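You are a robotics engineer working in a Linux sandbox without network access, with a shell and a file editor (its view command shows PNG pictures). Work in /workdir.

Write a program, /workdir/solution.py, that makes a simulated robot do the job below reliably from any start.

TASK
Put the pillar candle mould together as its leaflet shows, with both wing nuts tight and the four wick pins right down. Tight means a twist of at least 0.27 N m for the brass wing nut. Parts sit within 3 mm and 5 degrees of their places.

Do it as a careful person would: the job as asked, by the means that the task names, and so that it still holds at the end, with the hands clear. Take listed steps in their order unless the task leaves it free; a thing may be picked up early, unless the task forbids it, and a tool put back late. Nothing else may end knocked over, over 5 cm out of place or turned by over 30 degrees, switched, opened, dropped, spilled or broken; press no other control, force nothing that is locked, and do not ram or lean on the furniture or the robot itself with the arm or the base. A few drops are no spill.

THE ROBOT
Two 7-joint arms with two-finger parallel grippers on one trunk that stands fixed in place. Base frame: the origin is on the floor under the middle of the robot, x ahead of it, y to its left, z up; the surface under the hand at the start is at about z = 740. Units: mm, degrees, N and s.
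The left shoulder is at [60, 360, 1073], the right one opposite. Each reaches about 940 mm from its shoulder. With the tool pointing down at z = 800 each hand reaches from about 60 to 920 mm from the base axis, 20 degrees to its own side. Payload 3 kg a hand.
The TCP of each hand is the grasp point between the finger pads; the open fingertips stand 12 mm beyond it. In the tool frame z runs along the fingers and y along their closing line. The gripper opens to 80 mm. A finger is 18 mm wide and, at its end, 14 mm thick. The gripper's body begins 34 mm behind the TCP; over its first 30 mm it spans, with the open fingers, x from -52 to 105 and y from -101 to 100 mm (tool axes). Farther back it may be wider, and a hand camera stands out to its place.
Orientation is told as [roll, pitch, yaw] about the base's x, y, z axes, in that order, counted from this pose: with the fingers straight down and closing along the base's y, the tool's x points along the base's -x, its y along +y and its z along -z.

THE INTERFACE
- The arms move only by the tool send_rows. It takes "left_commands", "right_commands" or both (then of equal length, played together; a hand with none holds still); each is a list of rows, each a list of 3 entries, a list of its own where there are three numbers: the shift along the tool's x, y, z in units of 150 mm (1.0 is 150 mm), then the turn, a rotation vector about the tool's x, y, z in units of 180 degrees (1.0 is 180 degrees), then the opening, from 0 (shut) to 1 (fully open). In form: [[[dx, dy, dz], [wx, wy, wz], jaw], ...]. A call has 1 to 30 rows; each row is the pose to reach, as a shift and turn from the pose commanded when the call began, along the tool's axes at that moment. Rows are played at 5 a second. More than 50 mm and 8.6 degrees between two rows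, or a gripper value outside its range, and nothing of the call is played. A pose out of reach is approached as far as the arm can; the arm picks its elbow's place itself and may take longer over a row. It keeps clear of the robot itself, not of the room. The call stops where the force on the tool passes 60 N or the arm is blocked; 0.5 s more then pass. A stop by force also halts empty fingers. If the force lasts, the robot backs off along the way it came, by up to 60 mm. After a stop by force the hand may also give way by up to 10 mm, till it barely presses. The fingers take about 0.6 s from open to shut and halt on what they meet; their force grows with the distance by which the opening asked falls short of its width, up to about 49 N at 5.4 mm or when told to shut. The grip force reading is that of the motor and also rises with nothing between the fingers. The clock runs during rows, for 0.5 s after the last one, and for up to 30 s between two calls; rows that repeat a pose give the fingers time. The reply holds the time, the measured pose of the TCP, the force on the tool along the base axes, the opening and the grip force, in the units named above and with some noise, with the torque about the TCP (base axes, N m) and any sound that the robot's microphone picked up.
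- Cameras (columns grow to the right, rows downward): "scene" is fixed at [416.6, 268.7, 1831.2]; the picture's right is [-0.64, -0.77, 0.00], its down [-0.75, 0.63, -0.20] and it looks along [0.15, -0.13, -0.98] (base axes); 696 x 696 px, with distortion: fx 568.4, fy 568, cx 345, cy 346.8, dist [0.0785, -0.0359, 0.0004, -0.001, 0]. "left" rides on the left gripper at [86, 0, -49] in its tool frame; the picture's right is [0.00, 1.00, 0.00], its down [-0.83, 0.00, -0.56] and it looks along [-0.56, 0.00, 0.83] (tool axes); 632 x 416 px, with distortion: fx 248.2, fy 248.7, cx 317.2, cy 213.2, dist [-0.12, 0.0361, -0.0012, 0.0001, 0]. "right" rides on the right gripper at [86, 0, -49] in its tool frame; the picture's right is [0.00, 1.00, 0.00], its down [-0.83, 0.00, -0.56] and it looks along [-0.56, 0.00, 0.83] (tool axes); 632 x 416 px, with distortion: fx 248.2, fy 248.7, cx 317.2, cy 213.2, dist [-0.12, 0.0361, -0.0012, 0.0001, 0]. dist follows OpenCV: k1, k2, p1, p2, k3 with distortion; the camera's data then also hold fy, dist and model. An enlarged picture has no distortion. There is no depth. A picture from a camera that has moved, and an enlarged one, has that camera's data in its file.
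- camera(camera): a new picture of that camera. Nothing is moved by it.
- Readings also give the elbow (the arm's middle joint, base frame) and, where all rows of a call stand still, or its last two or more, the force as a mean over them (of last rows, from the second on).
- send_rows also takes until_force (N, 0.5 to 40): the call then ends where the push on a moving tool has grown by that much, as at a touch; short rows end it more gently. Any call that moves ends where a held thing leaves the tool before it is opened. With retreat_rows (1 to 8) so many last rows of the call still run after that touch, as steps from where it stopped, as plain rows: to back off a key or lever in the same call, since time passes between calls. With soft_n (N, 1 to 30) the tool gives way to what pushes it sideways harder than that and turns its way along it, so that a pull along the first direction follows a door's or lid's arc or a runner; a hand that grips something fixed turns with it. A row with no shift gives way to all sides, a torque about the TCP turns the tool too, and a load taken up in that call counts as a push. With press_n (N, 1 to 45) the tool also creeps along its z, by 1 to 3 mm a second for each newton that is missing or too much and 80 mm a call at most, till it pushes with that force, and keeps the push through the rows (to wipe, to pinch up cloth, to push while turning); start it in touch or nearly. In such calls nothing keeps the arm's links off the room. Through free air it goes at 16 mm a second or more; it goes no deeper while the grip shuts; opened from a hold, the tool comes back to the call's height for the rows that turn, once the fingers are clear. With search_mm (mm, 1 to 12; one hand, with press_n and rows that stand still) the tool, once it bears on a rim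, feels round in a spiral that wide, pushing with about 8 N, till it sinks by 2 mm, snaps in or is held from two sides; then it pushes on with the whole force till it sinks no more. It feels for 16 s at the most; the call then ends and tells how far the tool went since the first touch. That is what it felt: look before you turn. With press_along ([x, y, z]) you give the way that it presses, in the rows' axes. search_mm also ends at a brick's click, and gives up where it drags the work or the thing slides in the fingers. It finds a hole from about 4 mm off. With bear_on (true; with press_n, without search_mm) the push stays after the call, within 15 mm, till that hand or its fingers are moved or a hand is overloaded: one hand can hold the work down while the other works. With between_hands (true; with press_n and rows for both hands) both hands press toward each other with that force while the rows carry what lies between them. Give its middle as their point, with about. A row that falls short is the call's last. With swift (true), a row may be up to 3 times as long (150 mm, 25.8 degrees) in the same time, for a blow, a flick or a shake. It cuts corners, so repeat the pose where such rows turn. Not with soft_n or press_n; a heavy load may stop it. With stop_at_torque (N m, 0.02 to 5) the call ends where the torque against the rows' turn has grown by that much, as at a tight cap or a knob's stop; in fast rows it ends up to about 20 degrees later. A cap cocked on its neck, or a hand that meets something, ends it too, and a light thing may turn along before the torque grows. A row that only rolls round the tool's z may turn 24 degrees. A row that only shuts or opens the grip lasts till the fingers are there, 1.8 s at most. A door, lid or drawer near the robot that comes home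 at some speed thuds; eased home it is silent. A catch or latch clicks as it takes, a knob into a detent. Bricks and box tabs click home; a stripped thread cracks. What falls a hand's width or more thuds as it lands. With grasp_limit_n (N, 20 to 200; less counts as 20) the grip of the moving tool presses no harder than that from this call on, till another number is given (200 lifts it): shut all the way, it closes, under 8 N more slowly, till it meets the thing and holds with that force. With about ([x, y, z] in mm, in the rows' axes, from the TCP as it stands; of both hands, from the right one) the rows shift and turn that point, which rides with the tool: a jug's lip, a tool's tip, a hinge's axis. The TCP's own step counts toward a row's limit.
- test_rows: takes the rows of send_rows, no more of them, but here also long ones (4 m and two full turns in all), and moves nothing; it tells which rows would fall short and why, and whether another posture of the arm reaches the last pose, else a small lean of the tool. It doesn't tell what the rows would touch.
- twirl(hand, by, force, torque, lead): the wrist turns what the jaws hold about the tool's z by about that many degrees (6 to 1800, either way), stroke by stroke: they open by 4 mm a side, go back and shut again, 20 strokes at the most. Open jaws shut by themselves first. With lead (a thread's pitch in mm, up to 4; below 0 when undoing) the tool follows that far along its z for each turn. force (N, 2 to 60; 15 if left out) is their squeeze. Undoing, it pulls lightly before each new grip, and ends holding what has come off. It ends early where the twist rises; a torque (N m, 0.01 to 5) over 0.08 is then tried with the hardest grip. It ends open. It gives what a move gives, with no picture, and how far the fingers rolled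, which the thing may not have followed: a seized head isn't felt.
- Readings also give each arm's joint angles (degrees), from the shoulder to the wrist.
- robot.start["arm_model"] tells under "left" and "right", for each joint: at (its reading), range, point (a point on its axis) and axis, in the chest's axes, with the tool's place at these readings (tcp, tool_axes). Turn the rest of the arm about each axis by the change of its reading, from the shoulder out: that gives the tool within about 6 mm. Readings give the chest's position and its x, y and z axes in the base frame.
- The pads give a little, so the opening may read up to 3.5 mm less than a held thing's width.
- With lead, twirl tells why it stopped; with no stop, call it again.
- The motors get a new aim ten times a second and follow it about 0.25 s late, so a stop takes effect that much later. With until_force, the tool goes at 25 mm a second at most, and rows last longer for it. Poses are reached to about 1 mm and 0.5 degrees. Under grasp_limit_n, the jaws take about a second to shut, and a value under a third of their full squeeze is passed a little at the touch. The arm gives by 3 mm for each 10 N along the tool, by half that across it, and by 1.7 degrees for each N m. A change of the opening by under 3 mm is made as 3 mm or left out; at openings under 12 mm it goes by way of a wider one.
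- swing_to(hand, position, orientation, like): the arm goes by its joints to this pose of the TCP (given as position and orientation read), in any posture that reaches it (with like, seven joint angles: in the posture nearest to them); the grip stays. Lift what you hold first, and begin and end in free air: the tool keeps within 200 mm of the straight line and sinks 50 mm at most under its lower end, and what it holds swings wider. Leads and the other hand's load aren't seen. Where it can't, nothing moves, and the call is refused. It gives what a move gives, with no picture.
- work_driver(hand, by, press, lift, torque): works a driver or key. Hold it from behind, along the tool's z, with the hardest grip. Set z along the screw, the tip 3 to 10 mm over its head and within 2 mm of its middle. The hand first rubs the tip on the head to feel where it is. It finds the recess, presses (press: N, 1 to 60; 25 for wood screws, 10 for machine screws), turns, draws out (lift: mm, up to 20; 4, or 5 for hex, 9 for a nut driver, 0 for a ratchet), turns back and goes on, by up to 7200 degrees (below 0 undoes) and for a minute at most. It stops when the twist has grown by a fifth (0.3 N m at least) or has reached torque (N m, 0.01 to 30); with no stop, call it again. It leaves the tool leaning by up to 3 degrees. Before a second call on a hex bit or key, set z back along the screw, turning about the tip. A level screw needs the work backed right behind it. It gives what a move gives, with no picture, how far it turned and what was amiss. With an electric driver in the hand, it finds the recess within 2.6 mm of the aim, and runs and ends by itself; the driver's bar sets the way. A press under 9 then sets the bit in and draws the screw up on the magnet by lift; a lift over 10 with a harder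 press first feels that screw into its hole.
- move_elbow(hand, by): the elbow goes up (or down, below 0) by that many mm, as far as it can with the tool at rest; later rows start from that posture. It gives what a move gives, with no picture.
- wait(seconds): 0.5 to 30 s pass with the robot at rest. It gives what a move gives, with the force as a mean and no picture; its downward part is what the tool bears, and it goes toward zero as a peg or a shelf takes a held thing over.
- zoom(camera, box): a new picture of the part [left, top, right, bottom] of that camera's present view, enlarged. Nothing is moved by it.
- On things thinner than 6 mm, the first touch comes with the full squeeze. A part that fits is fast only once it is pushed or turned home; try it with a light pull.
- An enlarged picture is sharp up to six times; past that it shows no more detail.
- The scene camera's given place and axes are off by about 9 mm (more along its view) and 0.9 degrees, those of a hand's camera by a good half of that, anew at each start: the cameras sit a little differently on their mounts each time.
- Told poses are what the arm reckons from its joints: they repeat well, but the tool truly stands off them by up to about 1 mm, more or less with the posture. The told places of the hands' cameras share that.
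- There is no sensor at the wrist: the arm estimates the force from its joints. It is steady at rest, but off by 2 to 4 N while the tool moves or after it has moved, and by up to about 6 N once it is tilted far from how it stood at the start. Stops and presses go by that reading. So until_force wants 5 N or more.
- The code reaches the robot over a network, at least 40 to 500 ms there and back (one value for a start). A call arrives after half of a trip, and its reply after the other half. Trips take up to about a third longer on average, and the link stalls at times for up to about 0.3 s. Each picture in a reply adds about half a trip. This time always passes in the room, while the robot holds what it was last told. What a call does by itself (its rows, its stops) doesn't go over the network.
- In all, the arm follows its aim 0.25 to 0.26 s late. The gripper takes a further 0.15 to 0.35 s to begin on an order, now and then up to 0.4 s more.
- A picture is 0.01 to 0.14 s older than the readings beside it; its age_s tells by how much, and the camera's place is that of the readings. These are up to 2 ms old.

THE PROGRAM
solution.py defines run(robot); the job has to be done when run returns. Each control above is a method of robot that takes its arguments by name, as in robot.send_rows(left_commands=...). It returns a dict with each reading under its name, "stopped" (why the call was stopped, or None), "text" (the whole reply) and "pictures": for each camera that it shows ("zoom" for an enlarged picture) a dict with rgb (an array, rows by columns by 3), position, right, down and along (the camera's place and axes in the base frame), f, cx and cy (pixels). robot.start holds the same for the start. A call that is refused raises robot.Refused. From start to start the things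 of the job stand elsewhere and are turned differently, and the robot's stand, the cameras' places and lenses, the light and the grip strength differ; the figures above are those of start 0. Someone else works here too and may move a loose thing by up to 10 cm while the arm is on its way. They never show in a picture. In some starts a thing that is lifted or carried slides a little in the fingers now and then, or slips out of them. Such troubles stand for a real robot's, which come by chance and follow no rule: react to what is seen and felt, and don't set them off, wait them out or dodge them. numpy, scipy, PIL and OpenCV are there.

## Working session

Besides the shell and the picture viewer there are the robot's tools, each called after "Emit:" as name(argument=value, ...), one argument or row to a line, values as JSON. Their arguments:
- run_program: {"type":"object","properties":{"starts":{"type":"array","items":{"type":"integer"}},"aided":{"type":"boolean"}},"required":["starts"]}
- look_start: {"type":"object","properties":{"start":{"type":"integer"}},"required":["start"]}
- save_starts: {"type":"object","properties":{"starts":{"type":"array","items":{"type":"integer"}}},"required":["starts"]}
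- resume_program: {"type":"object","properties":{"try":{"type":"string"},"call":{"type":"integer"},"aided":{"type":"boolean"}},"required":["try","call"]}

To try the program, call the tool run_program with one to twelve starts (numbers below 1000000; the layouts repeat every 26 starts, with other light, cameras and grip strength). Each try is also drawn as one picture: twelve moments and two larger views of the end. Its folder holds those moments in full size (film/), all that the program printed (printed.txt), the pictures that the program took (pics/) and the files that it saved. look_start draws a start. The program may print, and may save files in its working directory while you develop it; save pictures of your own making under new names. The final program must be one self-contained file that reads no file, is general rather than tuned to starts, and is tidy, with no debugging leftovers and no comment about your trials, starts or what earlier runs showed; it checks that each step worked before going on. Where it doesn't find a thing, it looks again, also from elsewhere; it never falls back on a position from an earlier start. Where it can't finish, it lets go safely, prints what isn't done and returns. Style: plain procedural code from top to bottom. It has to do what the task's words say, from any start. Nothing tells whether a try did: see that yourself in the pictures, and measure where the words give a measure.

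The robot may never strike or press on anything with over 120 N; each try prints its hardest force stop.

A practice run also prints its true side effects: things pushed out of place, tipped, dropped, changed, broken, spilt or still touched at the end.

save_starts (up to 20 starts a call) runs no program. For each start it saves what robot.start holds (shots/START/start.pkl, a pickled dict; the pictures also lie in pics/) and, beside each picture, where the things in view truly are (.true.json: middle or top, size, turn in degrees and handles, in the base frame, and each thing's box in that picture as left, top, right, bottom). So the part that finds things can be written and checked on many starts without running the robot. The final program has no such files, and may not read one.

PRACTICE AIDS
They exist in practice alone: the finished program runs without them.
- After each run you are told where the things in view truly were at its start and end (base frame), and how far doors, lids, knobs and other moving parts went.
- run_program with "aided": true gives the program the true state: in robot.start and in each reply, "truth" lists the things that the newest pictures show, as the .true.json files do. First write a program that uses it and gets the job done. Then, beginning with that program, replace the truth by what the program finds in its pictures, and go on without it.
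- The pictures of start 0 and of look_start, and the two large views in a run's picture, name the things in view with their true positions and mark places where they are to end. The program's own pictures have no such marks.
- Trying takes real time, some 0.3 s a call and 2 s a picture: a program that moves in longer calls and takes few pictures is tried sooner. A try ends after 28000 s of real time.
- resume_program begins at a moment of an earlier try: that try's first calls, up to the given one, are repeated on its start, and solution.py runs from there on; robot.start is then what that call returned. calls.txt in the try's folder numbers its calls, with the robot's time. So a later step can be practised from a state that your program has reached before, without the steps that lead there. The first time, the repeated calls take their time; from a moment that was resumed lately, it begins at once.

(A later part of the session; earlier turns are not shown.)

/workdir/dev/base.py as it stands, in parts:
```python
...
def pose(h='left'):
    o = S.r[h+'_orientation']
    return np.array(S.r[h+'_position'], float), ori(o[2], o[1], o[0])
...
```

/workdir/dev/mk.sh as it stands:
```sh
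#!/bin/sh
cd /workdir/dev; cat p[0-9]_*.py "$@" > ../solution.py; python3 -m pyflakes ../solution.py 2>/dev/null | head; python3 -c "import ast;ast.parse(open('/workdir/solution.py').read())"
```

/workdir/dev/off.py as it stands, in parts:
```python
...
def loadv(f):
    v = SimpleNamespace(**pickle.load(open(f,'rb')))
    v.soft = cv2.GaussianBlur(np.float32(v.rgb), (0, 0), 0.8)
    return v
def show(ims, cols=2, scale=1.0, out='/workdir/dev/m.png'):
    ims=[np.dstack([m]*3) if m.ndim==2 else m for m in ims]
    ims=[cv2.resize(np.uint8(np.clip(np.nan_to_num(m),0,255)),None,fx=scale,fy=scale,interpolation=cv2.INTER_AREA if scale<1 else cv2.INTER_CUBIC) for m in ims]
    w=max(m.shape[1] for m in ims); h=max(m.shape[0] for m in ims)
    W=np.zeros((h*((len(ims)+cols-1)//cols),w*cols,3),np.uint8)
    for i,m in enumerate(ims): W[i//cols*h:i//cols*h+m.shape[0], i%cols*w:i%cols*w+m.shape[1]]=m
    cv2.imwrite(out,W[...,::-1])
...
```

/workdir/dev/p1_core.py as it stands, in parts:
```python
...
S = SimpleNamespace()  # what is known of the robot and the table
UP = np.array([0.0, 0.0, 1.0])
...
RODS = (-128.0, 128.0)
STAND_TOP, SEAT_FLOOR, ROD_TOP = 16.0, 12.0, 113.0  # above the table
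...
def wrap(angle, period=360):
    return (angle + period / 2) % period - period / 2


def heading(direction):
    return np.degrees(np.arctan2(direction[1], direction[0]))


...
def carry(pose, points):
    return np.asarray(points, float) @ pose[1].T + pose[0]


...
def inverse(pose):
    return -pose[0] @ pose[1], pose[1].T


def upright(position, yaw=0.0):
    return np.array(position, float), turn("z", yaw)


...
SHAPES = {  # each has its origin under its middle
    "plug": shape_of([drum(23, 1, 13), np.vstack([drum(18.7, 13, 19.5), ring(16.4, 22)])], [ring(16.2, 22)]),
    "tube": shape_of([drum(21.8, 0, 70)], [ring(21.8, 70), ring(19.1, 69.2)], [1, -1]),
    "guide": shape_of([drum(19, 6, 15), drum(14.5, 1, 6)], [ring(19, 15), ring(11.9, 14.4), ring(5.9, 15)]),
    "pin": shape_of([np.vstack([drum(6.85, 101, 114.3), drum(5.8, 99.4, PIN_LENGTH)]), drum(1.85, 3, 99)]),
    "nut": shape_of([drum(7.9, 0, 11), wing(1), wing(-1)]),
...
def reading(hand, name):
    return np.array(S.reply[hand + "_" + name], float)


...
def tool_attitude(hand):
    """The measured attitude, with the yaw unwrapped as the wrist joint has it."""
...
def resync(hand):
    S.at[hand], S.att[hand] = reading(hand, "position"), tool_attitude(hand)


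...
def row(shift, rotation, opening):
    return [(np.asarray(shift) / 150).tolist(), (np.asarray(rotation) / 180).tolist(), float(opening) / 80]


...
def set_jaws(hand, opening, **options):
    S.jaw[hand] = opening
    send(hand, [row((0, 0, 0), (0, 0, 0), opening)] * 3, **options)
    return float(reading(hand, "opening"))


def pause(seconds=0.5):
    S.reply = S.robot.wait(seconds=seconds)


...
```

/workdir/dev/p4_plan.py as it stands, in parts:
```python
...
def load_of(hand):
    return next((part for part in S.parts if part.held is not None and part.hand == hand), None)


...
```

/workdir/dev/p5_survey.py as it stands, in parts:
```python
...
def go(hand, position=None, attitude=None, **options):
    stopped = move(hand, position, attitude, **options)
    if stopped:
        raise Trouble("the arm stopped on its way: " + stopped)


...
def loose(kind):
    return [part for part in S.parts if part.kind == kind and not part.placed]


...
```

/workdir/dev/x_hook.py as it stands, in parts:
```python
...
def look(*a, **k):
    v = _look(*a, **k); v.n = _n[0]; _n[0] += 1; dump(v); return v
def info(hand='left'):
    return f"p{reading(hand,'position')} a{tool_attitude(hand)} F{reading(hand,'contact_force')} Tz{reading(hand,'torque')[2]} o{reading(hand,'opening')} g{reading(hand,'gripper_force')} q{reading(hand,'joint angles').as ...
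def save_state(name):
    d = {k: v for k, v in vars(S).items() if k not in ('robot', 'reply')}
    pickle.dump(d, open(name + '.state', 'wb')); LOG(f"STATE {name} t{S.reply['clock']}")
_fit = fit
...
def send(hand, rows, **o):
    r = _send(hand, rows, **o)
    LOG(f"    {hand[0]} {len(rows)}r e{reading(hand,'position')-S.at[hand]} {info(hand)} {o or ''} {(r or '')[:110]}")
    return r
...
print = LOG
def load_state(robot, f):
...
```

```bash
cd /workdir/dev && cat > x_run.py <<'E'


def run(robot):
    load_state(robot, '030_start0/onrod')
    nut = load_of('left'); z0 = S.at['left'][2]
    place = carry(S.stand, (RODS[0], 0, ROD_TOP))
    for k in range(3):
        S.reply = robot.twirl(hand='left', by=360, force=15, torque=0.4, lead=1.25)
        print(S.reply['text']); print(info(), reading('left', 'position')[2] - z0)
        resync('left'); S.jaw['left'] = float(reading('left', 'opening'))
        look('left', place[None], 20)
E
./mk.sh x_hook.py x_run.py
```

```text
(no output)
```

Emit:
resume_program(
  try="030_start0",
  call=342,
)

```text
start 0: the program ran to its end; ended at 604 s after 6 calls; force stops 0; side effects: none; picture: runs/031_start0/film.png
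truly, at the start (base frame, mm): mould stand middle [670.0, 136.0, 796.0], turned -99.0 degrees; red tip plug middle [702.0, 510.0, 751.0], turned -131.0 degrees; mould tube middle [612.0, 506.0, 775.0], turned 60.0 degrees; blue pin guide middle [836.0, -110.0, 747.0], turned 60.0 degrees; wick pin middle [545.0, -138.0, 803.0], turned -65.0 degrees; red tip plug middle [764.0, 389.0, 751.0], turned 11.0 degrees; mould tube middle [509.0, 323.0, 775.0], turned 128.0 degrees; blue pin guide middle [551.0, 118.0, 747.0], turned 159.0 degrees; wick pin middle [583.0, -120.0, 803.0], turned -65.0 degrees; red tip plug middle [680.0, 358.0, 751.0], turned 70.0 degrees; mould tube middle [398.0, 386.0, 775.0], turned -179.0 degrees; blue pin guide middle [461.0, 66.0, 747.0], turned -54.0 degrees; wick pin middle [623.0, -100.0, 803.0], turned -65.0 degrees; red tip plug middle [842.0, 418.0, 751.0], turned -108.0 degrees; mould tube middle [907.0, 491.0, 775.0], turned 88.0 degrees; blue pin guide middle [586.0, 221.0, 747.0], turned 168.0 degrees
truly, at the end (base frame, mm): mould stand middle [670.0, 136.0, 796.0], turned -99.0 degrees; red tip plug middle [658.0, 57.0, 763.0], turned 39.0 degrees; mould tube middle [667.0, 110.0, 800.0], turned 63.0 degrees; blue pin guide middle [836.0, -110.0, 747.0], turned 60.0 degrees; wick pin middle [545.0, -138.0, 803.0], turned -65.0 degrees; red tip plug middle [675.0, 163.0, 763.0], turned 17.0 degrees; mould tube middle [658.0, 58.0, 800.0], turned 131.0 degrees; blue pin guide middle [551.0, 118.0, 747.0], turned 159.0 degrees; wick pin middle [583.0, -120.0, 803.0], turned -65.0 degrees; red tip plug middle [683.0, 216.0, 763.0], turned -41.0 degrees; mould tube middle [675.0, 163.0, 800.0], turned -177.0 degrees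; blue pin guide middle [461.0, 66.0, 747.0], turned -54.0 degrees; wick pin middle [623.0, -100.0, 803.0], turned -65.0 degrees; red tip plug middle [667.0, 110.0, 763.0], turned -108.0 degrees; mould tube middle [683.0, 216.0, 800.0], turned 126.0 degrees; blue pin guide middle [586.0, 221.0, 747.0], turned 168.0 degrees
```

```bash
cd /workdir/runs/031_start0 && cut -c1-420 log.txt | grep -v -i 'right_\|chest\|elbow'; cd ../../dev; python3 - <<'E'
exec(open('/workdir/dev/off.py').read())
show([loadv(f).rgb[88:328,166:466] for f in ['/workdir/runs/030_start0/v006.pkl']+sorted(glob.glob('/workdir/runs/031_start0/v*.pkl'))],4,1.0)
E
```

```text
clock: 540.7
left_position: [691.0, 263.4, 865.5]
left_orientation: [-0.3, -0.3, -150.3]
left_contact_force: [-2.0, -1.0, 0.1]
left_mean force: [-1.88, -0.93, 0.12]
left_torque: [0.37, -0.46, -0.23]
left_opening: 58.9
left_gripper_force: 0.1
left_joint angles: [-17.8, 34.8, 28.8, 106.2, -22.9, 45.4, -127.2]
fingers rolled: 360.0
strokes: 3
p[691.  263.4 865.5] a[-150.3   -0.3    0.3] F[-2.  -1.   0.1] Tz-0.23 o58.9 g0.1 q[ -17   34   28  106  -22   45 -127] t540.7 -1.1000000000000227
clock: 572.1
left_position: [690.3, 263.1, 864.3]
left_orientation: [-0.6, 0.0, -150.3]
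left_contact_force: [-1.4, 0.0, -1.1]
left_mean force: [-1.42, 0.05, -1.11]
left_torque: [0.03, -0.3, -0.17]
left_opening: 59.7
left_gripper_force: 0.1
left_joint angles: [-17.3, 34.6, 28.3, 106.4, -23.1, 45.1, -126.9]
fingers rolled: 360.0
strokes: 3
p[690.3 263.1 864.3] a[-150.3   -0.     0.6] F[-1.4  0.  -1.1] Tz-0.17 o59.7 g0.1 q[ -17   34   28  106  -23   45 -126] t572.1 -2.300000000000068
clock: 603.1
left_position: [690.3, 263.5, 862.6]
left_orientation: [-0.7, -0.2, -150.4]
left_contact_force: [-0.2, -0.4, -1.6]
left_mean force: [-0.15, -0.28, -1.61]
left_torque: [0.01, -0.43, -0.32]
left_opening: 58.9
left_gripper_force: 0.0
left_joint angles: [-17.2, 34.9, 28.2, 106.2, -23.0, 45.3, -127.0]
fingers rolled: 360.0
strokes: 3
p[690.3 263.5 862.6] a[-150.4   -0.2    0.7] F[-0.2 -0.4 -1.6] Tz-0.32 o58.9 g0.0 q[ -17   34   28  106  -23   45 -127] t603.1 -4.0
```

View /workdir/dev/m.png

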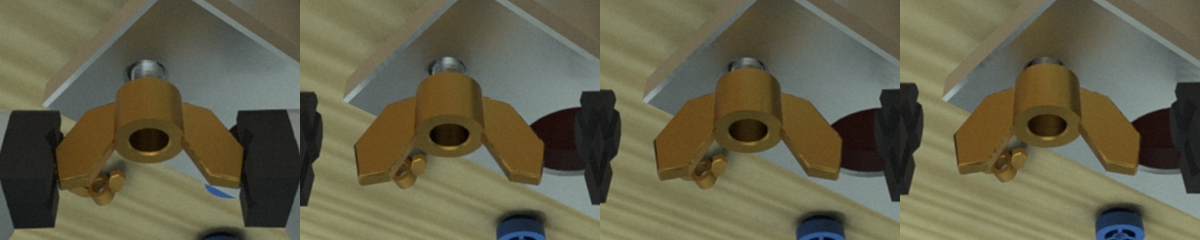

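```bash
cd /workdir/dev && tail -1 ../runs/031_start0/calls.txt && cat > x_run.py <<'E'


def run(robot):
    load_state(robot, '030_start0/onrod')
    nut = load_of('left'); nut.held = None
    place = carry(S.stand, (RODS[0], 0, ROD_TOP))
    def see():
        nut.pose = upright(place - 6 * UP, S.att['left'][0] + 90)
        v = look('left', place[None], 20)
        best = max((_fit([v], SHAPES['nut'], upright(place - 7 * UP, y), (.3, .3, 4, .3, .3, 15), 5) for y in range(0, 180, 20)), key=lambda r: r[1])
        print('nut', carry(inverse(S.stand), best[0][0]), heading(best[0][1][:, 0]), best[1])
    see()
    for k in range(4):
        S.reply = robot.twirl(hand='left', by=720, force=15, torque=0.4, lead=1.25)
        print({k: v for k, v in S.reply.items() if not k.startswith(('left_', 'right_', 'chest', 'pictures', 'text'))}); print(info())
        resync('left'); S.jaw['left'] = float(reading('left', 'opening'))
        see()
        if S.reply['stopped'] or S.reply['fingers rolled'] < 700: break
    save_state('tight')
E
./mk.sh x_hook.py x_run.py
```

```text
348 603.4 s zoom
```

Emit:
resume_program(
  try="031_start0",
  call=348,
)

```text
start 0: the program ran to its end; ended at 738 s after 7 calls; force stops 0; side effects: pm nut0 is still touched; picture: runs/032_start0/film.png
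truly, at the start (base frame, mm): mould stand middle [670.0, 136.0, 796.0], turned -99.0 degrees; red tip plug middle [702.0, 510.0, 751.0], turned -131.0 degrees; mould tube middle [612.0, 506.0, 775.0], turned 60.0 degrees; blue pin guide middle [836.0, -110.0, 747.0], turned 60.0 degrees; wick pin middle [545.0, -138.0, 803.0], turned -65.0 degrees; red tip plug middle [764.0, 389.0, 751.0], turned 11.0 degrees; mould tube middle [509.0, 323.0, 775.0], turned 128.0 degrees; blue pin guide middle [551.0, 118.0, 747.0], turned 159.0 degrees; wick pin middle [583.0, -120.0, 803.0], turned -65.0 degrees; red tip plug middle [680.0, 358.0, 751.0], turned 70.0 degrees; mould tube middle [398.0, 386.0, 775.0], turned -179.0 degrees; blue pin guide middle [461.0, 66.0, 747.0], turned -54.0 degrees; wick pin middle [623.0, -100.0, 803.0], turned -65.0 degrees; red tip plug middle [842.0, 418.0, 751.0], turned -108.0 degrees; mould tube middle [907.0, 491.0, 775.0], turned 88.0 degrees; blue pin guide middle [586.0, 221.0, 747.0], turned 168.0 degrees
truly, at the end (base frame, mm): mould stand middle [669.0, 136.0, 796.0], turned -99.0 degrees; red tip plug middle [657.0, 57.0, 763.0], turned 40.0 degrees; mould tube middle [666.0, 110.0, 800.0], turned 63.0 degrees; blue pin guide middle [836.0, -110.0, 747.0], turned 60.0 degrees; wick pin middle [545.0, -138.0, 803.0], turned -65.0 degrees; red tip plug middle [674.0, 162.0, 763.0], turned 18.0 degrees; mould tube middle [657.0, 57.0, 800.0], turned 132.0 degrees; blue pin guide middle [551.0, 118.0, 747.0], turned 159.0 degrees; wick pin middle [583.0, -120.0, 803.0], turned -65.0 degrees; red tip plug middle [682.0, 216.0, 763.0], turned -41.0 degrees; mould tube middle [674.0, 163.0, 800.0], turned -177.0 degrees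; blue pin guide middle [461.0, 66.0, 747.0], turned -54.0 degrees; wick pin middle [623.0, -100.0, 803.0], turned -65.0 degrees; red tip plug middle [666.0, 109.0, 763.0], turned -107.0 degrees; mould tube middle [682.0, 216.0, 800.0], turned 127.0 degrees; wick pin middle [665.0, -83.0, 803.0], turned -65.0 degrees
```

```bash
cd /workdir/runs/032_start0 && cut -c1-600 log.txt; tail -1 calls.txt
```

```text
nut [-128.16    0.1   107.65] 119.60456580499007 0.9130434782608695
{'stopped': None, 'clock': 660.6, 'fingers rolled': 720.0, 'strokes': 5}
p[690.  263.2 861.2] a[-150.7   -0.4    1.1] F[-2.1 -0.5 -1.7] Tz-0.43 o59.7 g0.1 q[ -16   35   27  105  -23   45 -127] t660.6
nut [-128.16   -0.09  105.35] 118.85867139817634 0.8791208791208791
{'stopped': None, 'clock': 717.3, 'fingers rolled': 720.0, 'strokes': 5}
p[689.3 263.  859. ] a[-151.2   -0.3    1.1] F[-0.7 -0.2 -0.6] Tz-0.33 o59.1 g0.0 q[ -16   35   27  106  -23   45 -127] t717.3
nut [-128.25   -0.41  103.09] 133.81240669853617 0.9090909090909091
{'stopped': 'the grip shut on nothing', 'clock': 737.5, 'fingers rolled': 11.0, 'strokes': 1}
p[688.8 263.3 856.3] a[-169.7   -0.7    1.1] F[-1.7  0.  -0.4] Tz-0.06 o14.0 g28.2 q[ -19   36   30  105  -26   46 -144] t737.5
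nut [-128.25   -0.43  103.08] -15.308633273552337 0.8064516129032258
STATE tight t737.5
355 737.8 s zoom
```

```bash
cd /workdir/dev && cat > x_run.py <<'E'


def run(robot):
    load_state(robot, '032_start0/tight')
    nut = [p for p in loose('nut') if p.pose[0][2] > 800][0]
    place = carry(S.stand, (RODS[0], 0, ROD_TOP))
    def see():
        v = look('left', place[None], 20)
        best = max((_fit([v], SHAPES['nut'], upright(place - 9 * UP, y), (.6, .6, 2, .3, .3, 15), 5) for y in range(0, 180, 20)), key=lambda r: r[1])
        print('nut', carry(inverse(S.stand), best[0][0]), heading(best[0][1][:, 0]), best[1]); nut.pose = best[0]
    set_jaws('left', 52); go('left', S.at['left'] + 40 * UP); see()
    yaw = -20 + wrap(heading(nut.pose[1][:, 0]) + 90 + 20, 180)
    go('left', None, (yaw, 0, 0)); see()
    go('left', nut.pose[0] + 15 * UP, step=10); set_jaws('left', 0); pause(1); print(info())
    P = S.at['left'].copy()
    for k in range(1, 40):
        send('left', [row((0, 0, 0), (0, 0, 4), 0)] * 4)
        print(k * 4, S.att['left'][0] - tool_attitude('left')[0], reading('left', 'torque'), reading('left', 'opening'), S.reply.get('sound'))
        if k == 2: t0 = reading('left', 'torque')[2]
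        if k > 2 and abs(reading('left', 'torque')[2] - t0) > 0.75: break
    resync('left'); set_jaws('left', 52); pause(1); print(info()); see()
    print(S.reply.keys())
E
./mk.sh x_hook.py x_run.py
```

```text
(no output)
```

Emit:
resume_program(
  try="032_start0",
  call=355,
)

```text
start 0: the program ran to its end; ended at 814 s after 50 calls; force stops 0; side effects: none; picture: runs/033_start0/film.png
truly, at the start (base frame, mm): mould stand middle [670.0, 136.0, 796.0], turned -99.0 degrees; red tip plug middle [702.0, 510.0, 751.0], turned -131.0 degrees; mould tube middle [612.0, 506.0, 775.0], turned 60.0 degrees; blue pin guide middle [836.0, -110.0, 747.0], turned 60.0 degrees; wick pin middle [545.0, -138.0, 803.0], turned -65.0 degrees; red tip plug middle [764.0, 389.0, 751.0], turned 11.0 degrees; mould tube middle [509.0, 323.0, 775.0], turned 128.0 degrees; blue pin guide middle [551.0, 118.0, 747.0], turned 159.0 degrees; wick pin middle [583.0, -120.0, 803.0], turned -65.0 degrees; red tip plug middle [680.0, 358.0, 751.0], turned 70.0 degrees; mould tube middle [398.0, 386.0, 775.0], turned -179.0 degrees; blue pin guide middle [461.0, 66.0, 747.0], turned -54.0 degrees; wick pin middle [623.0, -100.0, 803.0], turned -65.0 degrees; red tip plug middle [842.0, 418.0, 751.0], turned -108.0 degrees; mould tube middle [907.0, 491.0, 775.0], turned 88.0 degrees; blue pin guide middle [586.0, 221.0, 747.0], turned 168.0 degrees
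truly, at the end (base frame, mm): mould stand middle [661.0, 138.0, 796.0], turned -103.0 degrees; red tip plug middle [643.0, 59.0, 763.0], turned 36.0 degrees; mould tube middle [656.0, 112.0, 800.0], turned 59.0 degrees; blue pin guide middle [836.0, -110.0, 747.0], turned 60.0 degrees; wick pin middle [545.0, -138.0, 803.0], turned -65.0 degrees; red tip plug middle [667.0, 164.0, 763.0], turned 14.0 degrees; mould tube middle [643.0, 60.0, 800.0], turned 128.0 degrees; blue pin guide middle [551.0, 118.0, 747.0], turned 159.0 degrees; wick pin middle [583.0, -120.0, 803.0], turned -65.0 degrees; red tip plug middle [679.0, 216.0, 763.0], turned -45.0 degrees; mould tube middle [667.0, 164.0, 800.0], turned 179.0 degrees; blue pin guide middle [461.0, 66.0, 747.0], turned -54.0 degrees; wick pin middle [623.0, -100.0, 803.0], turned -65.0 degrees; red tip plug middle [655.0, 112.0, 763.0], turned -112.0 degrees; mould tube middle [679.0, 217.0, 800.0], turned 123.0 degrees; blue pin guide middle [586.0, 221.0, 747.0], turned 168.0 degrees
```

```bash
cd /workdir/runs/033_start0 && grep -v '^    l 4r' log.txt | cut -c1-300; tail -1 calls.txt
```

```text
    l 3r e[0.1 0.  0.4] p[689.  263.1 856.6] a[-169.7   -0.7    1. ] F[-1.4  0.2  0.7] Tz-0.17 o51.6 g0.1 q[ -19   36   30  105  -26   45 -144] t740.0  
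    l 2r e[-0.3  0.1  0.3] p[688.6 263.2 896.5] a[-169.8   -0.7    1. ] F[-0.9 -0.3 -0.3] Tz-0.28 o51.8 g0.1 q[ -21   32   33  105  -23   49 -146] t741.2  
nut [-127.4    -0.79  102.81] 164.86944941271767 0.9117647058823529
    l 10r e[-0.08  0.16  0.58] p[688.7 263.3 896.9] a[-104.9   -0.1    0. ] F[ 0.1 -0.5 -1.2] Tz-0.3 o51.8 g0.0 q[-11  29  22 107 -14  46 -86] t744.6  
nut [-127.57   -1.24  102.79] -15.161890077421916 0.9506172839506173
    l 5r e[-0.29  0.13 -0.48] p[688.7 263.3 857.2] a[-105.    -0.1    0. ] F[-0.6 -0.6  2.3] Tz-0.17 o51.8 g0.1 q[-10  33  20 107 -16  42 -85] t747.0  
    l 3r e[-0.07  0.08 -0.09] p[688.8 263.3 857.4] a[-105.    -0.1    0. ] F[-1.  -0.4  2.2] Tz-0.18 o38.6 g48.8 q[-10  33  20 107 -16  42 -85] t748.8  
p[688.8 263.3 857.4] a[-105.    -0.1    0. ] F[-1.  -0.5  2.2] Tz-0.18 o38.3 g48.9 q[-10  33  20 107 -16  42 -85] t750.5
4 3.977001788578363 [ 0.21 -0.35  0.01] 38.3 None
8 7.677001788578366 [ 0.08 -0.27 -0.13] 38.3 None
12 11.777001788578374 [ 0.11 -0.26 -0.14] 38.3 None
16 15.977001788578363 [ 0.04 -0.2  -0.41] 38.3 None
20 19.877001788578383 [ 0.17 -0.48 -0.19] 38.3 None
24 23.87700178857837 [ 0.13 -0.4  -0.14] 38.3 None
28 27.67700178857835 [ 0.28 -0.32 -0.09] 38.3 None
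32 31.077001788578357 [ 0.26 -0.34  0.23] 38.3 None
36 34.67700178857835 [ 0.15 -0.38  0.46] 38.3 None
40 39.07700178857836 [ 0.35 -0.49  0.11] 38.1 None
44 43.37700178857837 [ 0.19 -0.55  0.02] 37.8 None
48 47.57700178857836 [ 0.31 -0.41 -0.11] 37.3 None
52 51.87700178857837 [ 0.37 -0.52 -0.07] 36.5 None
56 56.07700178857836 [ 0.14 -0.52 -0.11] 13.8 None
60 59.777001788578374 [ 0.33 -0.69 -0.14] 13.8 None
64 63.97700178857836 [ 0.31 -0.46 -0.28] 13.8 None
68 67.77700178857837 [ 0.08 -0.56 -0.08] 13.8 None
72 71.77700178857837 [ 0.16 -0.64 -0.1 ] 13.8 None
76 75.87700178857837 [ 0.21 -0.41 -0.08] 13.8 None
80 79.57700178857839 [ 0.22 -0.33 -0.1 ] 13.8 None
84 83.77700178857837 [ 0.4  -0.39 -0.39] 13.8 None
88 87.8770017885784 [ 0.38 -0.17 -0.13] 13.8 None
92 91.8770017869834 [ 0.07 -0.34 -0.18] 13.8 None
96 95.7770017869834 [-0.02 -0.41 -0.3 ] 13.8 None
100 99.47700178857836 [ 0.11 -0.45 -0.02] 13.8 None
104 103.07700178857836 [ 0.23 -0.41  0.42] 13.8 None
108 107.27700178857837 [ 0.22 -0.56  0.2 ] 14.0 None
112 111.37700178857837 [ 0.17 -0.34 -0.08] 14.3 None
116 115.2770017869834 [ 0.14 -0.43 -0.05] 14.3 None
120 119.57700178698339 [ 0.11 -0.39  0.05] 14.6 None
124 123.67700178698335 [ 0.17 -0.48 -0.09] 14.6 None
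128 127.77700178857835 [ 0.23 -0.38 -0.1 ] 14.3 None
132 131.87700178698339 [ 0.27 -0.28 -0.18] 14.3 None
136 135.97700178857838 [ 0.48 -0.4  -0.05] 13.8 None
140 139.87700178857835 [ 0.36 -0.33 -0.35] 13.8 None
144 143.37700178857835 [ 0.17 -0.24  0.06] 13.8 None
148 147.27700178857833 [ 0.32 -0.47  0.05] 13.8 None
152 151.77700179017336 [ 0.19 -0.36 -0.3 ] 13.8 None
156 151.8770017885783 [ 0.28 -0.34 -0.08] 13.8 None
    l 3r e[ 0.6  0.8 -0.2] p[689.4 263.8 857.6] a[-257.4    0.3    0.1] F[-0.4 -2.7 -0.4] Tz-0.27 o51.8 g0.1 q[ -53   87   87  102  -87   86 -208] t812.1  
p[689.4 263.8 857.6] a[-257.4    0.3    0.1] F[-0.4 -2.6 -0.3] Tz-0.27 o51.8 g0.0 q[ -53   87   87  102  -87   86 -208] t813.8
nut [-127.71   -1.24  101.97] 130.36260410516448 0.9
dict_keys(['stopped', 'text', 'clock', 'left_position', 'left_orientation', 'left_contact_force', 'left_mean force', 'left_torque', 'left_opening', 'left_gripper_force', 'left_joint angles', 'left_elbow', 'right_position', 'right_orientation', 'right_contact_force', 'right_mean force', 'right_torque
405 814.0 s zoom
```

```bash
cd /workdir/dev && ls && cat mk.sh && cat p1_core.py
```

```text
a.png
b.png
base.py
cal0.npy
cal0.py
fit.py
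fv.py
guide.png
h0.png
h1.png
h2.png
hand.py
m.png
meas.py
mk.sh
mont.py
off.py
old_p6.py
p1_core.py
p2_vision.py
p3_find.py
p4_plan.py
p5_survey.py
p6_handle.py
plate.png
plug.png
t1.py
t10.py
t2.py
t3.py
t4.py
t5.py
t6.py
t7.py
t8.py
t9.py
tube.png
x_hook.py
x_run.py
x_run_plugs.py
x_survey.py
#!/bin/sh
cd /workdir/dev; cat p[0-9]_*.py "$@" > ../solution.py; python3 -m pyflakes ../solution.py 2>/dev/null | head; python3 -c "import ast;ast.parse(open('/workdir/solution.py').read())"
"""Puts the pillar candle mould together: plugs, tubes, top plate, wing nuts, pin guides, wick pins.

Lengths are in mm and angles in degrees. A pose is a pair (position, rotation matrix) in the base
frame. The tool's attitude is (yaw, tilt, roll): a positive tilt lifts the hand's camera.
"""
from types import SimpleNamespace

import cv2
import numpy as np
from scipy.optimize import least_squares
from scipy.spatial.transform import Rotation

S = SimpleNamespace()  # what is known of the robot and the table

UP = np.array([0.0, 0.0, 1.0])
SHOULDER = {"left": np.array([60.0, 360.0, 1073.0]), "right": np.array([60.0, -360.0, 1073.0])}
SIDE = {"left": 1, "right": -1}
PARK = {"left": np.array([380.0, 520.0, 1100.0]), "right": np.array([380.0, -520.0, 1100.0])}

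SEATS = (-81.0, -27.0, 27.0, 81.0)  # along the stand, from its middle
RODS = (-128.0, 128.0)
STAND_TOP, SEAT_FLOOR, ROD_TOP = 16.0, 12.0, 113.0  # above the table
PLUG_FLANGE, TUBE_HEIGHT, PLATE_THICK = 13.0, 70.0, 8.0
PLATE_TOP = SEAT_FLOOR + PLUG_FLANGE + TUBE_HEIGHT + PLATE_THICK
PLATE_ON_REST = 20.0
PIN_LENGTH, PIN_IN_HOLDER = 116.0, 5.0
THREAD_PITCH = 1.25
TIP = 12.0  # from the TCP to the finger tips
GRIP_HEIGHT = {"plug": 18.5, "tube": 58.0, "plate": 13.0, "nut": 15.0, "guide": 19.5, "pin": 114.0}  # TCP over foot
WIDTH = {"plug": 46.0, "tube": 43.0, "plate": 28.0, "nut": 39.0, "guide": 37.5, "pin": 13.0}  # where they are gripped
FALLS_UPRIGHT = {"plug": 30, "tube": 6, "nut": 21, "guide": 25}  # let go with less lean than this, a part stands up
KEYED = ("plate", "nut")  # these are gripped along their own x
COUNT = {"plug": 4, "tube": 4, "nut": 2, "guide": 4, "pin": 4}
SEEN_AT = {"plug": 14.0, "tube": TUBE_HEIGHT, "nut": 9.0, "guide": 13.0, "pin": 113.0}  # heights of their tell-tales


class Trouble(Exception):
    """A step went wrong; the message says how."""


# ---------------------------------------------------------------- geometry

def vec(*values):
    return np.array(values, float)


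def turn(axes, angles):
    return Rotation.from_euler(axes, angles, degrees=True).as_matrix()


def wrap(angle, period=360):
    return (angle + period / 2) % period - period / 2


def heading(direction):
    return np.degrees(np.arctan2(direction[1], direction[0]))


def length(v):
    return np.linalg.norm(v, axis=-1)


def frame(attitude):
    return turn("z", attitude[0]) @ np.diag([-1.0, 1.0, -1.0]) @ turn("YX", attitude[1:])


def carry(pose, points):
    return np.asarray(points, float) @ pose[1].T + pose[0]


def chain(first, second):
    return carry(first, second[0]), first[1] @ second[1]


def inverse(pose):
    return -pose[0] @ pose[1], pose[1].T


def upright(position, yaw=0.0):
    return np.array(position, float), turn("z", yaw)


def lean(pose):
    return np.degrees(np.arccos(np.clip(pose[1][2, 2], -1, 1)))


def ring(radius, z, x=0.0):
    a = np.radians(np.arange(0, 360, 6))
    return np.column_stack([x + radius * np.cos(a), radius * np.sin(a), np.full(len(a), z)])


def drum(radius, low, high, x=0.0):
    return np.vstack([ring(radius, low, x), ring(radius, high, x)])


def block(xs, ys, zs):
    return np.array([(x, y, z) for x in xs for y in ys for z in zs], float)


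def wing(side):
    rim = [(7.3, 1.4), (13.9, 4.1), (19.8, 14.0), (17.7, 20.7), (12.1, 19.7), (7.5, 11.7)]
    return np.array([(side * x, y, z) for x, z in rim for y in (-1.8, 1.8)])


def shape_of(solids, marks=(), shades=None):
    """Convex solids, convex marks on their top, and whether each mark is lighter (1) or darker (-1) inside."""
    return SimpleNamespace(solids=list(solids), marks=list(marks), shades=list(shades or [0] * len(marks)))


SHAPES = {  # each has its origin under its middle
    "plug": shape_of([drum(23, 1, 13), np.vstack([drum(18.7, 13, 19.5), ring(16.4, 22)])], [ring(16.2, 22)]),
    "tube": shape_of([drum(21.8, 0, 70)], [ring(21.8, 70), ring(19.1, 69.2)], [1, -1]),
    "guide": shape_of([drum(19, 6, 15), drum(14.5, 1, 6)], [ring(19, 15), ring(11.9, 14.4), ring(5.9, 15)]),
    "pin": shape_of([np.vstack([drum(6.85, 101, 114.3), drum(5.8, 99.4, PIN_LENGTH)]), drum(1.85, 3, 99)]),
    "nut": shape_of([drum(7.9, 0, 11), wing(1), wing(-1)]),
    "plate": shape_of([], [block((-142, 142), (-26, 26), (PLATE_THICK,))]
                      + [ring(15.5, PLATE_THICK, x) for x in SEATS]),
    "stand": shape_of([], [block((-147.8, 147.8), (-36.8, 36.8), (STAND_TOP,))]
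                      + [ring(3, ROD_TOP, x) for x in RODS] + [ring(24.5, STAND_TOP, x) for x in SEATS]),
}


# ---------------------------------------------------------------- moving the arms

def reading(hand, name):
    return np.array(S.reply[hand + "_" + name], float)


def tool_pose(hand):
    return reading(hand, "position"), turn("xyz", reading(hand, "orientation")) @ frame((0, 0, 0))


def bearing(hand, position):
    return heading(position - SHOULDER[hand])


def tool_attitude(hand):
    """The measured attitude, with the yaw unwrapped as the wrist joint has it."""
    position, axes = tool_pose(hand)
    rough = bearing(hand, position) + SIDE[hand] * reading(hand, "joint angles")[6]
    yaw = rough + wrap(heading(axes[:, 1]) - 90 - rough)
    tilt, roll, rest = Rotation.from_matrix(frame((yaw, 0, 0)).T @ axes).as_euler("YXZ", degrees=True)
    return vec(yaw - rest, tilt, roll)


def resync(hand):
    S.at[hand], S.att[hand] = reading(hand, "position"), tool_attitude(hand)


def send(hand, rows, **options):
    S.reply = S.robot.send_rows(**{hand + "_commands": rows}, **options)
    return S.reply["stopped"]


def row(shift, rotation, opening):
    return [(np.asarray(shift) / 150).tolist(), (np.asarray(rotation) / 180).tolist(), float(opening) / 80]


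def move(hand, position=None, attitude=None, step=45.0, rest=1, **options):
    """Goes straight to a pose. Returns why the arm stopped early, or None."""
    goal = S.at[hand] if position is None else np.array(position, float)
    end = S.att[hand] if attitude is None else np.array(attitude, float)
    while True:
        start, begin = S.at[hand], S.att[hand]
        axes = frame(begin)
        count = int(max(1, np.ceil(length(goal - start) / step), np.ceil(length(end - begin) / 8)))
        rows = []
        for k in range(1, min(count, 20) + 1):
            S.at[hand], S.att[hand] = start + (goal - start) * k / count, begin + (end - begin) * k / count
            rotation = Rotation.from_matrix(axes.T @ frame(S.att[hand])).as_rotvec(degrees=True)
            rows.append(row((S.at[hand] - start) @ axes, rotation, S.jaw[hand]))
        stopped = send(hand, rows + rows[-1:] * rest, **options)
        off, askew = reading(hand, "position") - S.at[hand], tool_attitude(hand) - S.att[hand]
        free = reading(hand, "contact_force")[2] < 5
        if stopped or free and (length(off) > 2.5 or length(askew) > 1.5):
            resync(hand)
        elif free:
            S.at[hand], S.att[hand] = S.at[hand] + 0.4 * off, S.att[hand] + 0.4 * askew
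        if not stopped and length(off) > 12:
            stopped = "fell short"
        if stopped or count <= 20:
            return stopped


def set_jaws(hand, opening, **options):
    S.jaw[hand] = opening
    send(hand, [row((0, 0, 0), (0, 0, 0), opening)] * 3, **options)
    return float(reading(hand, "opening"))


def pause(seconds=0.5):
    S.reply = S.robot.wait(seconds=seconds)


# ---------------------------------------------------------------- pictures

def camera_pose(picture):
    axes = np.column_stack([picture["right"], picture["down"], picture["along"]])
    return np.array(picture["position"], float), Rotation.from_matrix(axes).as_matrix()


def nudged(pose, change):
    return chain(pose, (change[:3], Rotation.from_rotvec(change[3:], degrees=True).as_matrix()))


def project(view, points, eye=None):
    x, y, z = carry(inverse(eye or view.eye), np.atleast_2d(points)).T
    x, y = x / np.maximum(z, 5), y / np.maximum(z, 5)
    k1, k2, p1, p2, k3 = view.lens.get("dist", np.zeros(5))
    r2 = np.minimum(x * x + y * y, 9)
    gain = 1 + r2 * (k1 + r2 * (k2 + r2 * k3))
    u = x * gain + 2 * p1 * x * y + p2 * (r2 + 2 * x * x)
    v = y * gain + 2 * p2 * x * y + p1 * (r2 + 2 * y * y)
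    lens = view.lens
    return np.column_stack([lens["f"] * u + lens["cx"], lens.get("fy", lens["f"]) * v + lens["cy"]])


def fingers(opening):
    pieces = [block((-22, 22), np.linspace(-100, 100, 9), (-36, -60))]
    for side in (-1, 1):
        def across(*offsets):
            return [side * (opening / 2 + offset) for offset in offsets]
        pieces.append(block((-9, 9), across(0, 14), (-6, TIP)))
        pieces.append(np.vstack([block((-9, 9), across(7, 14), (-6,)), block((-11, 11), across(8, 26), (-25, -35))]))
    return pieces


def cover(view, pieces, grow):
    """The mask of the pixels that these convex pieces cover, grown by some pixels."""
    mask = np.zeros(view.rgb.shape[:2], np.uint8)
    for piece in pieces:
        cv2.fillConvexPoly(mask, cv2.convexHull(np.int32(project(view, piece).clip(-5000, 5000).round())), 1)
    kernel = np.ones((2 * abs(grow) + 1,) * 2, np.uint8)
    return (cv2.dilate if grow > 0 else cv2.erode)(mask, kernel) > 0


def look(hand, points=None, margin=0.0):
    """A picture from a hand's camera, enlarged to the points and a margin round them if given."""
    if points is None:
        picture = S.robot.camera(camera=hand)["pictures"][hand]
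    else:
        eye = nudged(chain(tool_pose(hand), S.mount[hand]), S.mount_error[hand])
        pixels = project(SimpleNamespace(eye=eye, lens=S.lens[hand]), points)
        size = vec(*S.lens[hand]["rgb"].shape[1::-1])
        scale = S.lens[hand]["f"] / length(np.atleast_2d(points) - eye[0]).min()
        low, high = (pixels.min(0) - margin * scale).clip(0, size), (pixels.max(0) + margin * scale).clip(0, size)
        half = size / 2 * np.clip(max(*(high - low) / size, scale / 4.5), 0.2, 0.98)
        middle = ((low + high) / 2).clip(half, size - half)
        box = [int(round(v)) for v in np.r_[middle - half, middle + half]]
        picture = S.robot.zoom(camera=hand, box=box)["pictures"]["zoom"]
    told = camera_pose(picture)
    view = SimpleNamespace(hand=hand, lens=picture, rgb=picture["rgb"], told=told,
                           eye=nudged(told, S.mount_error[hand]), tool=chain(told, inverse(S.mount[hand])))
    view.soft = cv2.GaussianBlur(np.float32(view.rgb), (0, 0), 0.8)
    own = [carry(view.tool, piece) for piece in fingers(reading(hand, "opening"))]
    view.hidden = cover(view, own, int(picture["f"] / (90 if hand in S.calibrated else 25)))
    return view


def aim(hand, target, distance, attitude):
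    """Where the tool has to be for its camera to face the target from that distance."""
    eye, axes = S.mount[hand]
    return target - frame(attitude) @ (eye + distance * (axes[:, 2] - 0.1 * axes[:, 1]))


def begin(robot):
    S.robot, S.reply, S.table = robot, robot.start, 740.0
    S.at, S.att, S.jaw, S.lens, S.mount, S.mount_error, S.wood = ({} for _ in range(7))
    S.calibrated, S.parts, S.scenery = set(), [], []
    for hand in SIDE:
        resync(hand)
        S.jaw[hand] = 80.0
        S.lens[hand] = robot.start["pictures"][hand]
        S.mount[hand] = chain(inverse(tool_pose(hand)), camera_pose(S.lens[hand]))
        S.mount_error[hand] = np.zeros(6)
```

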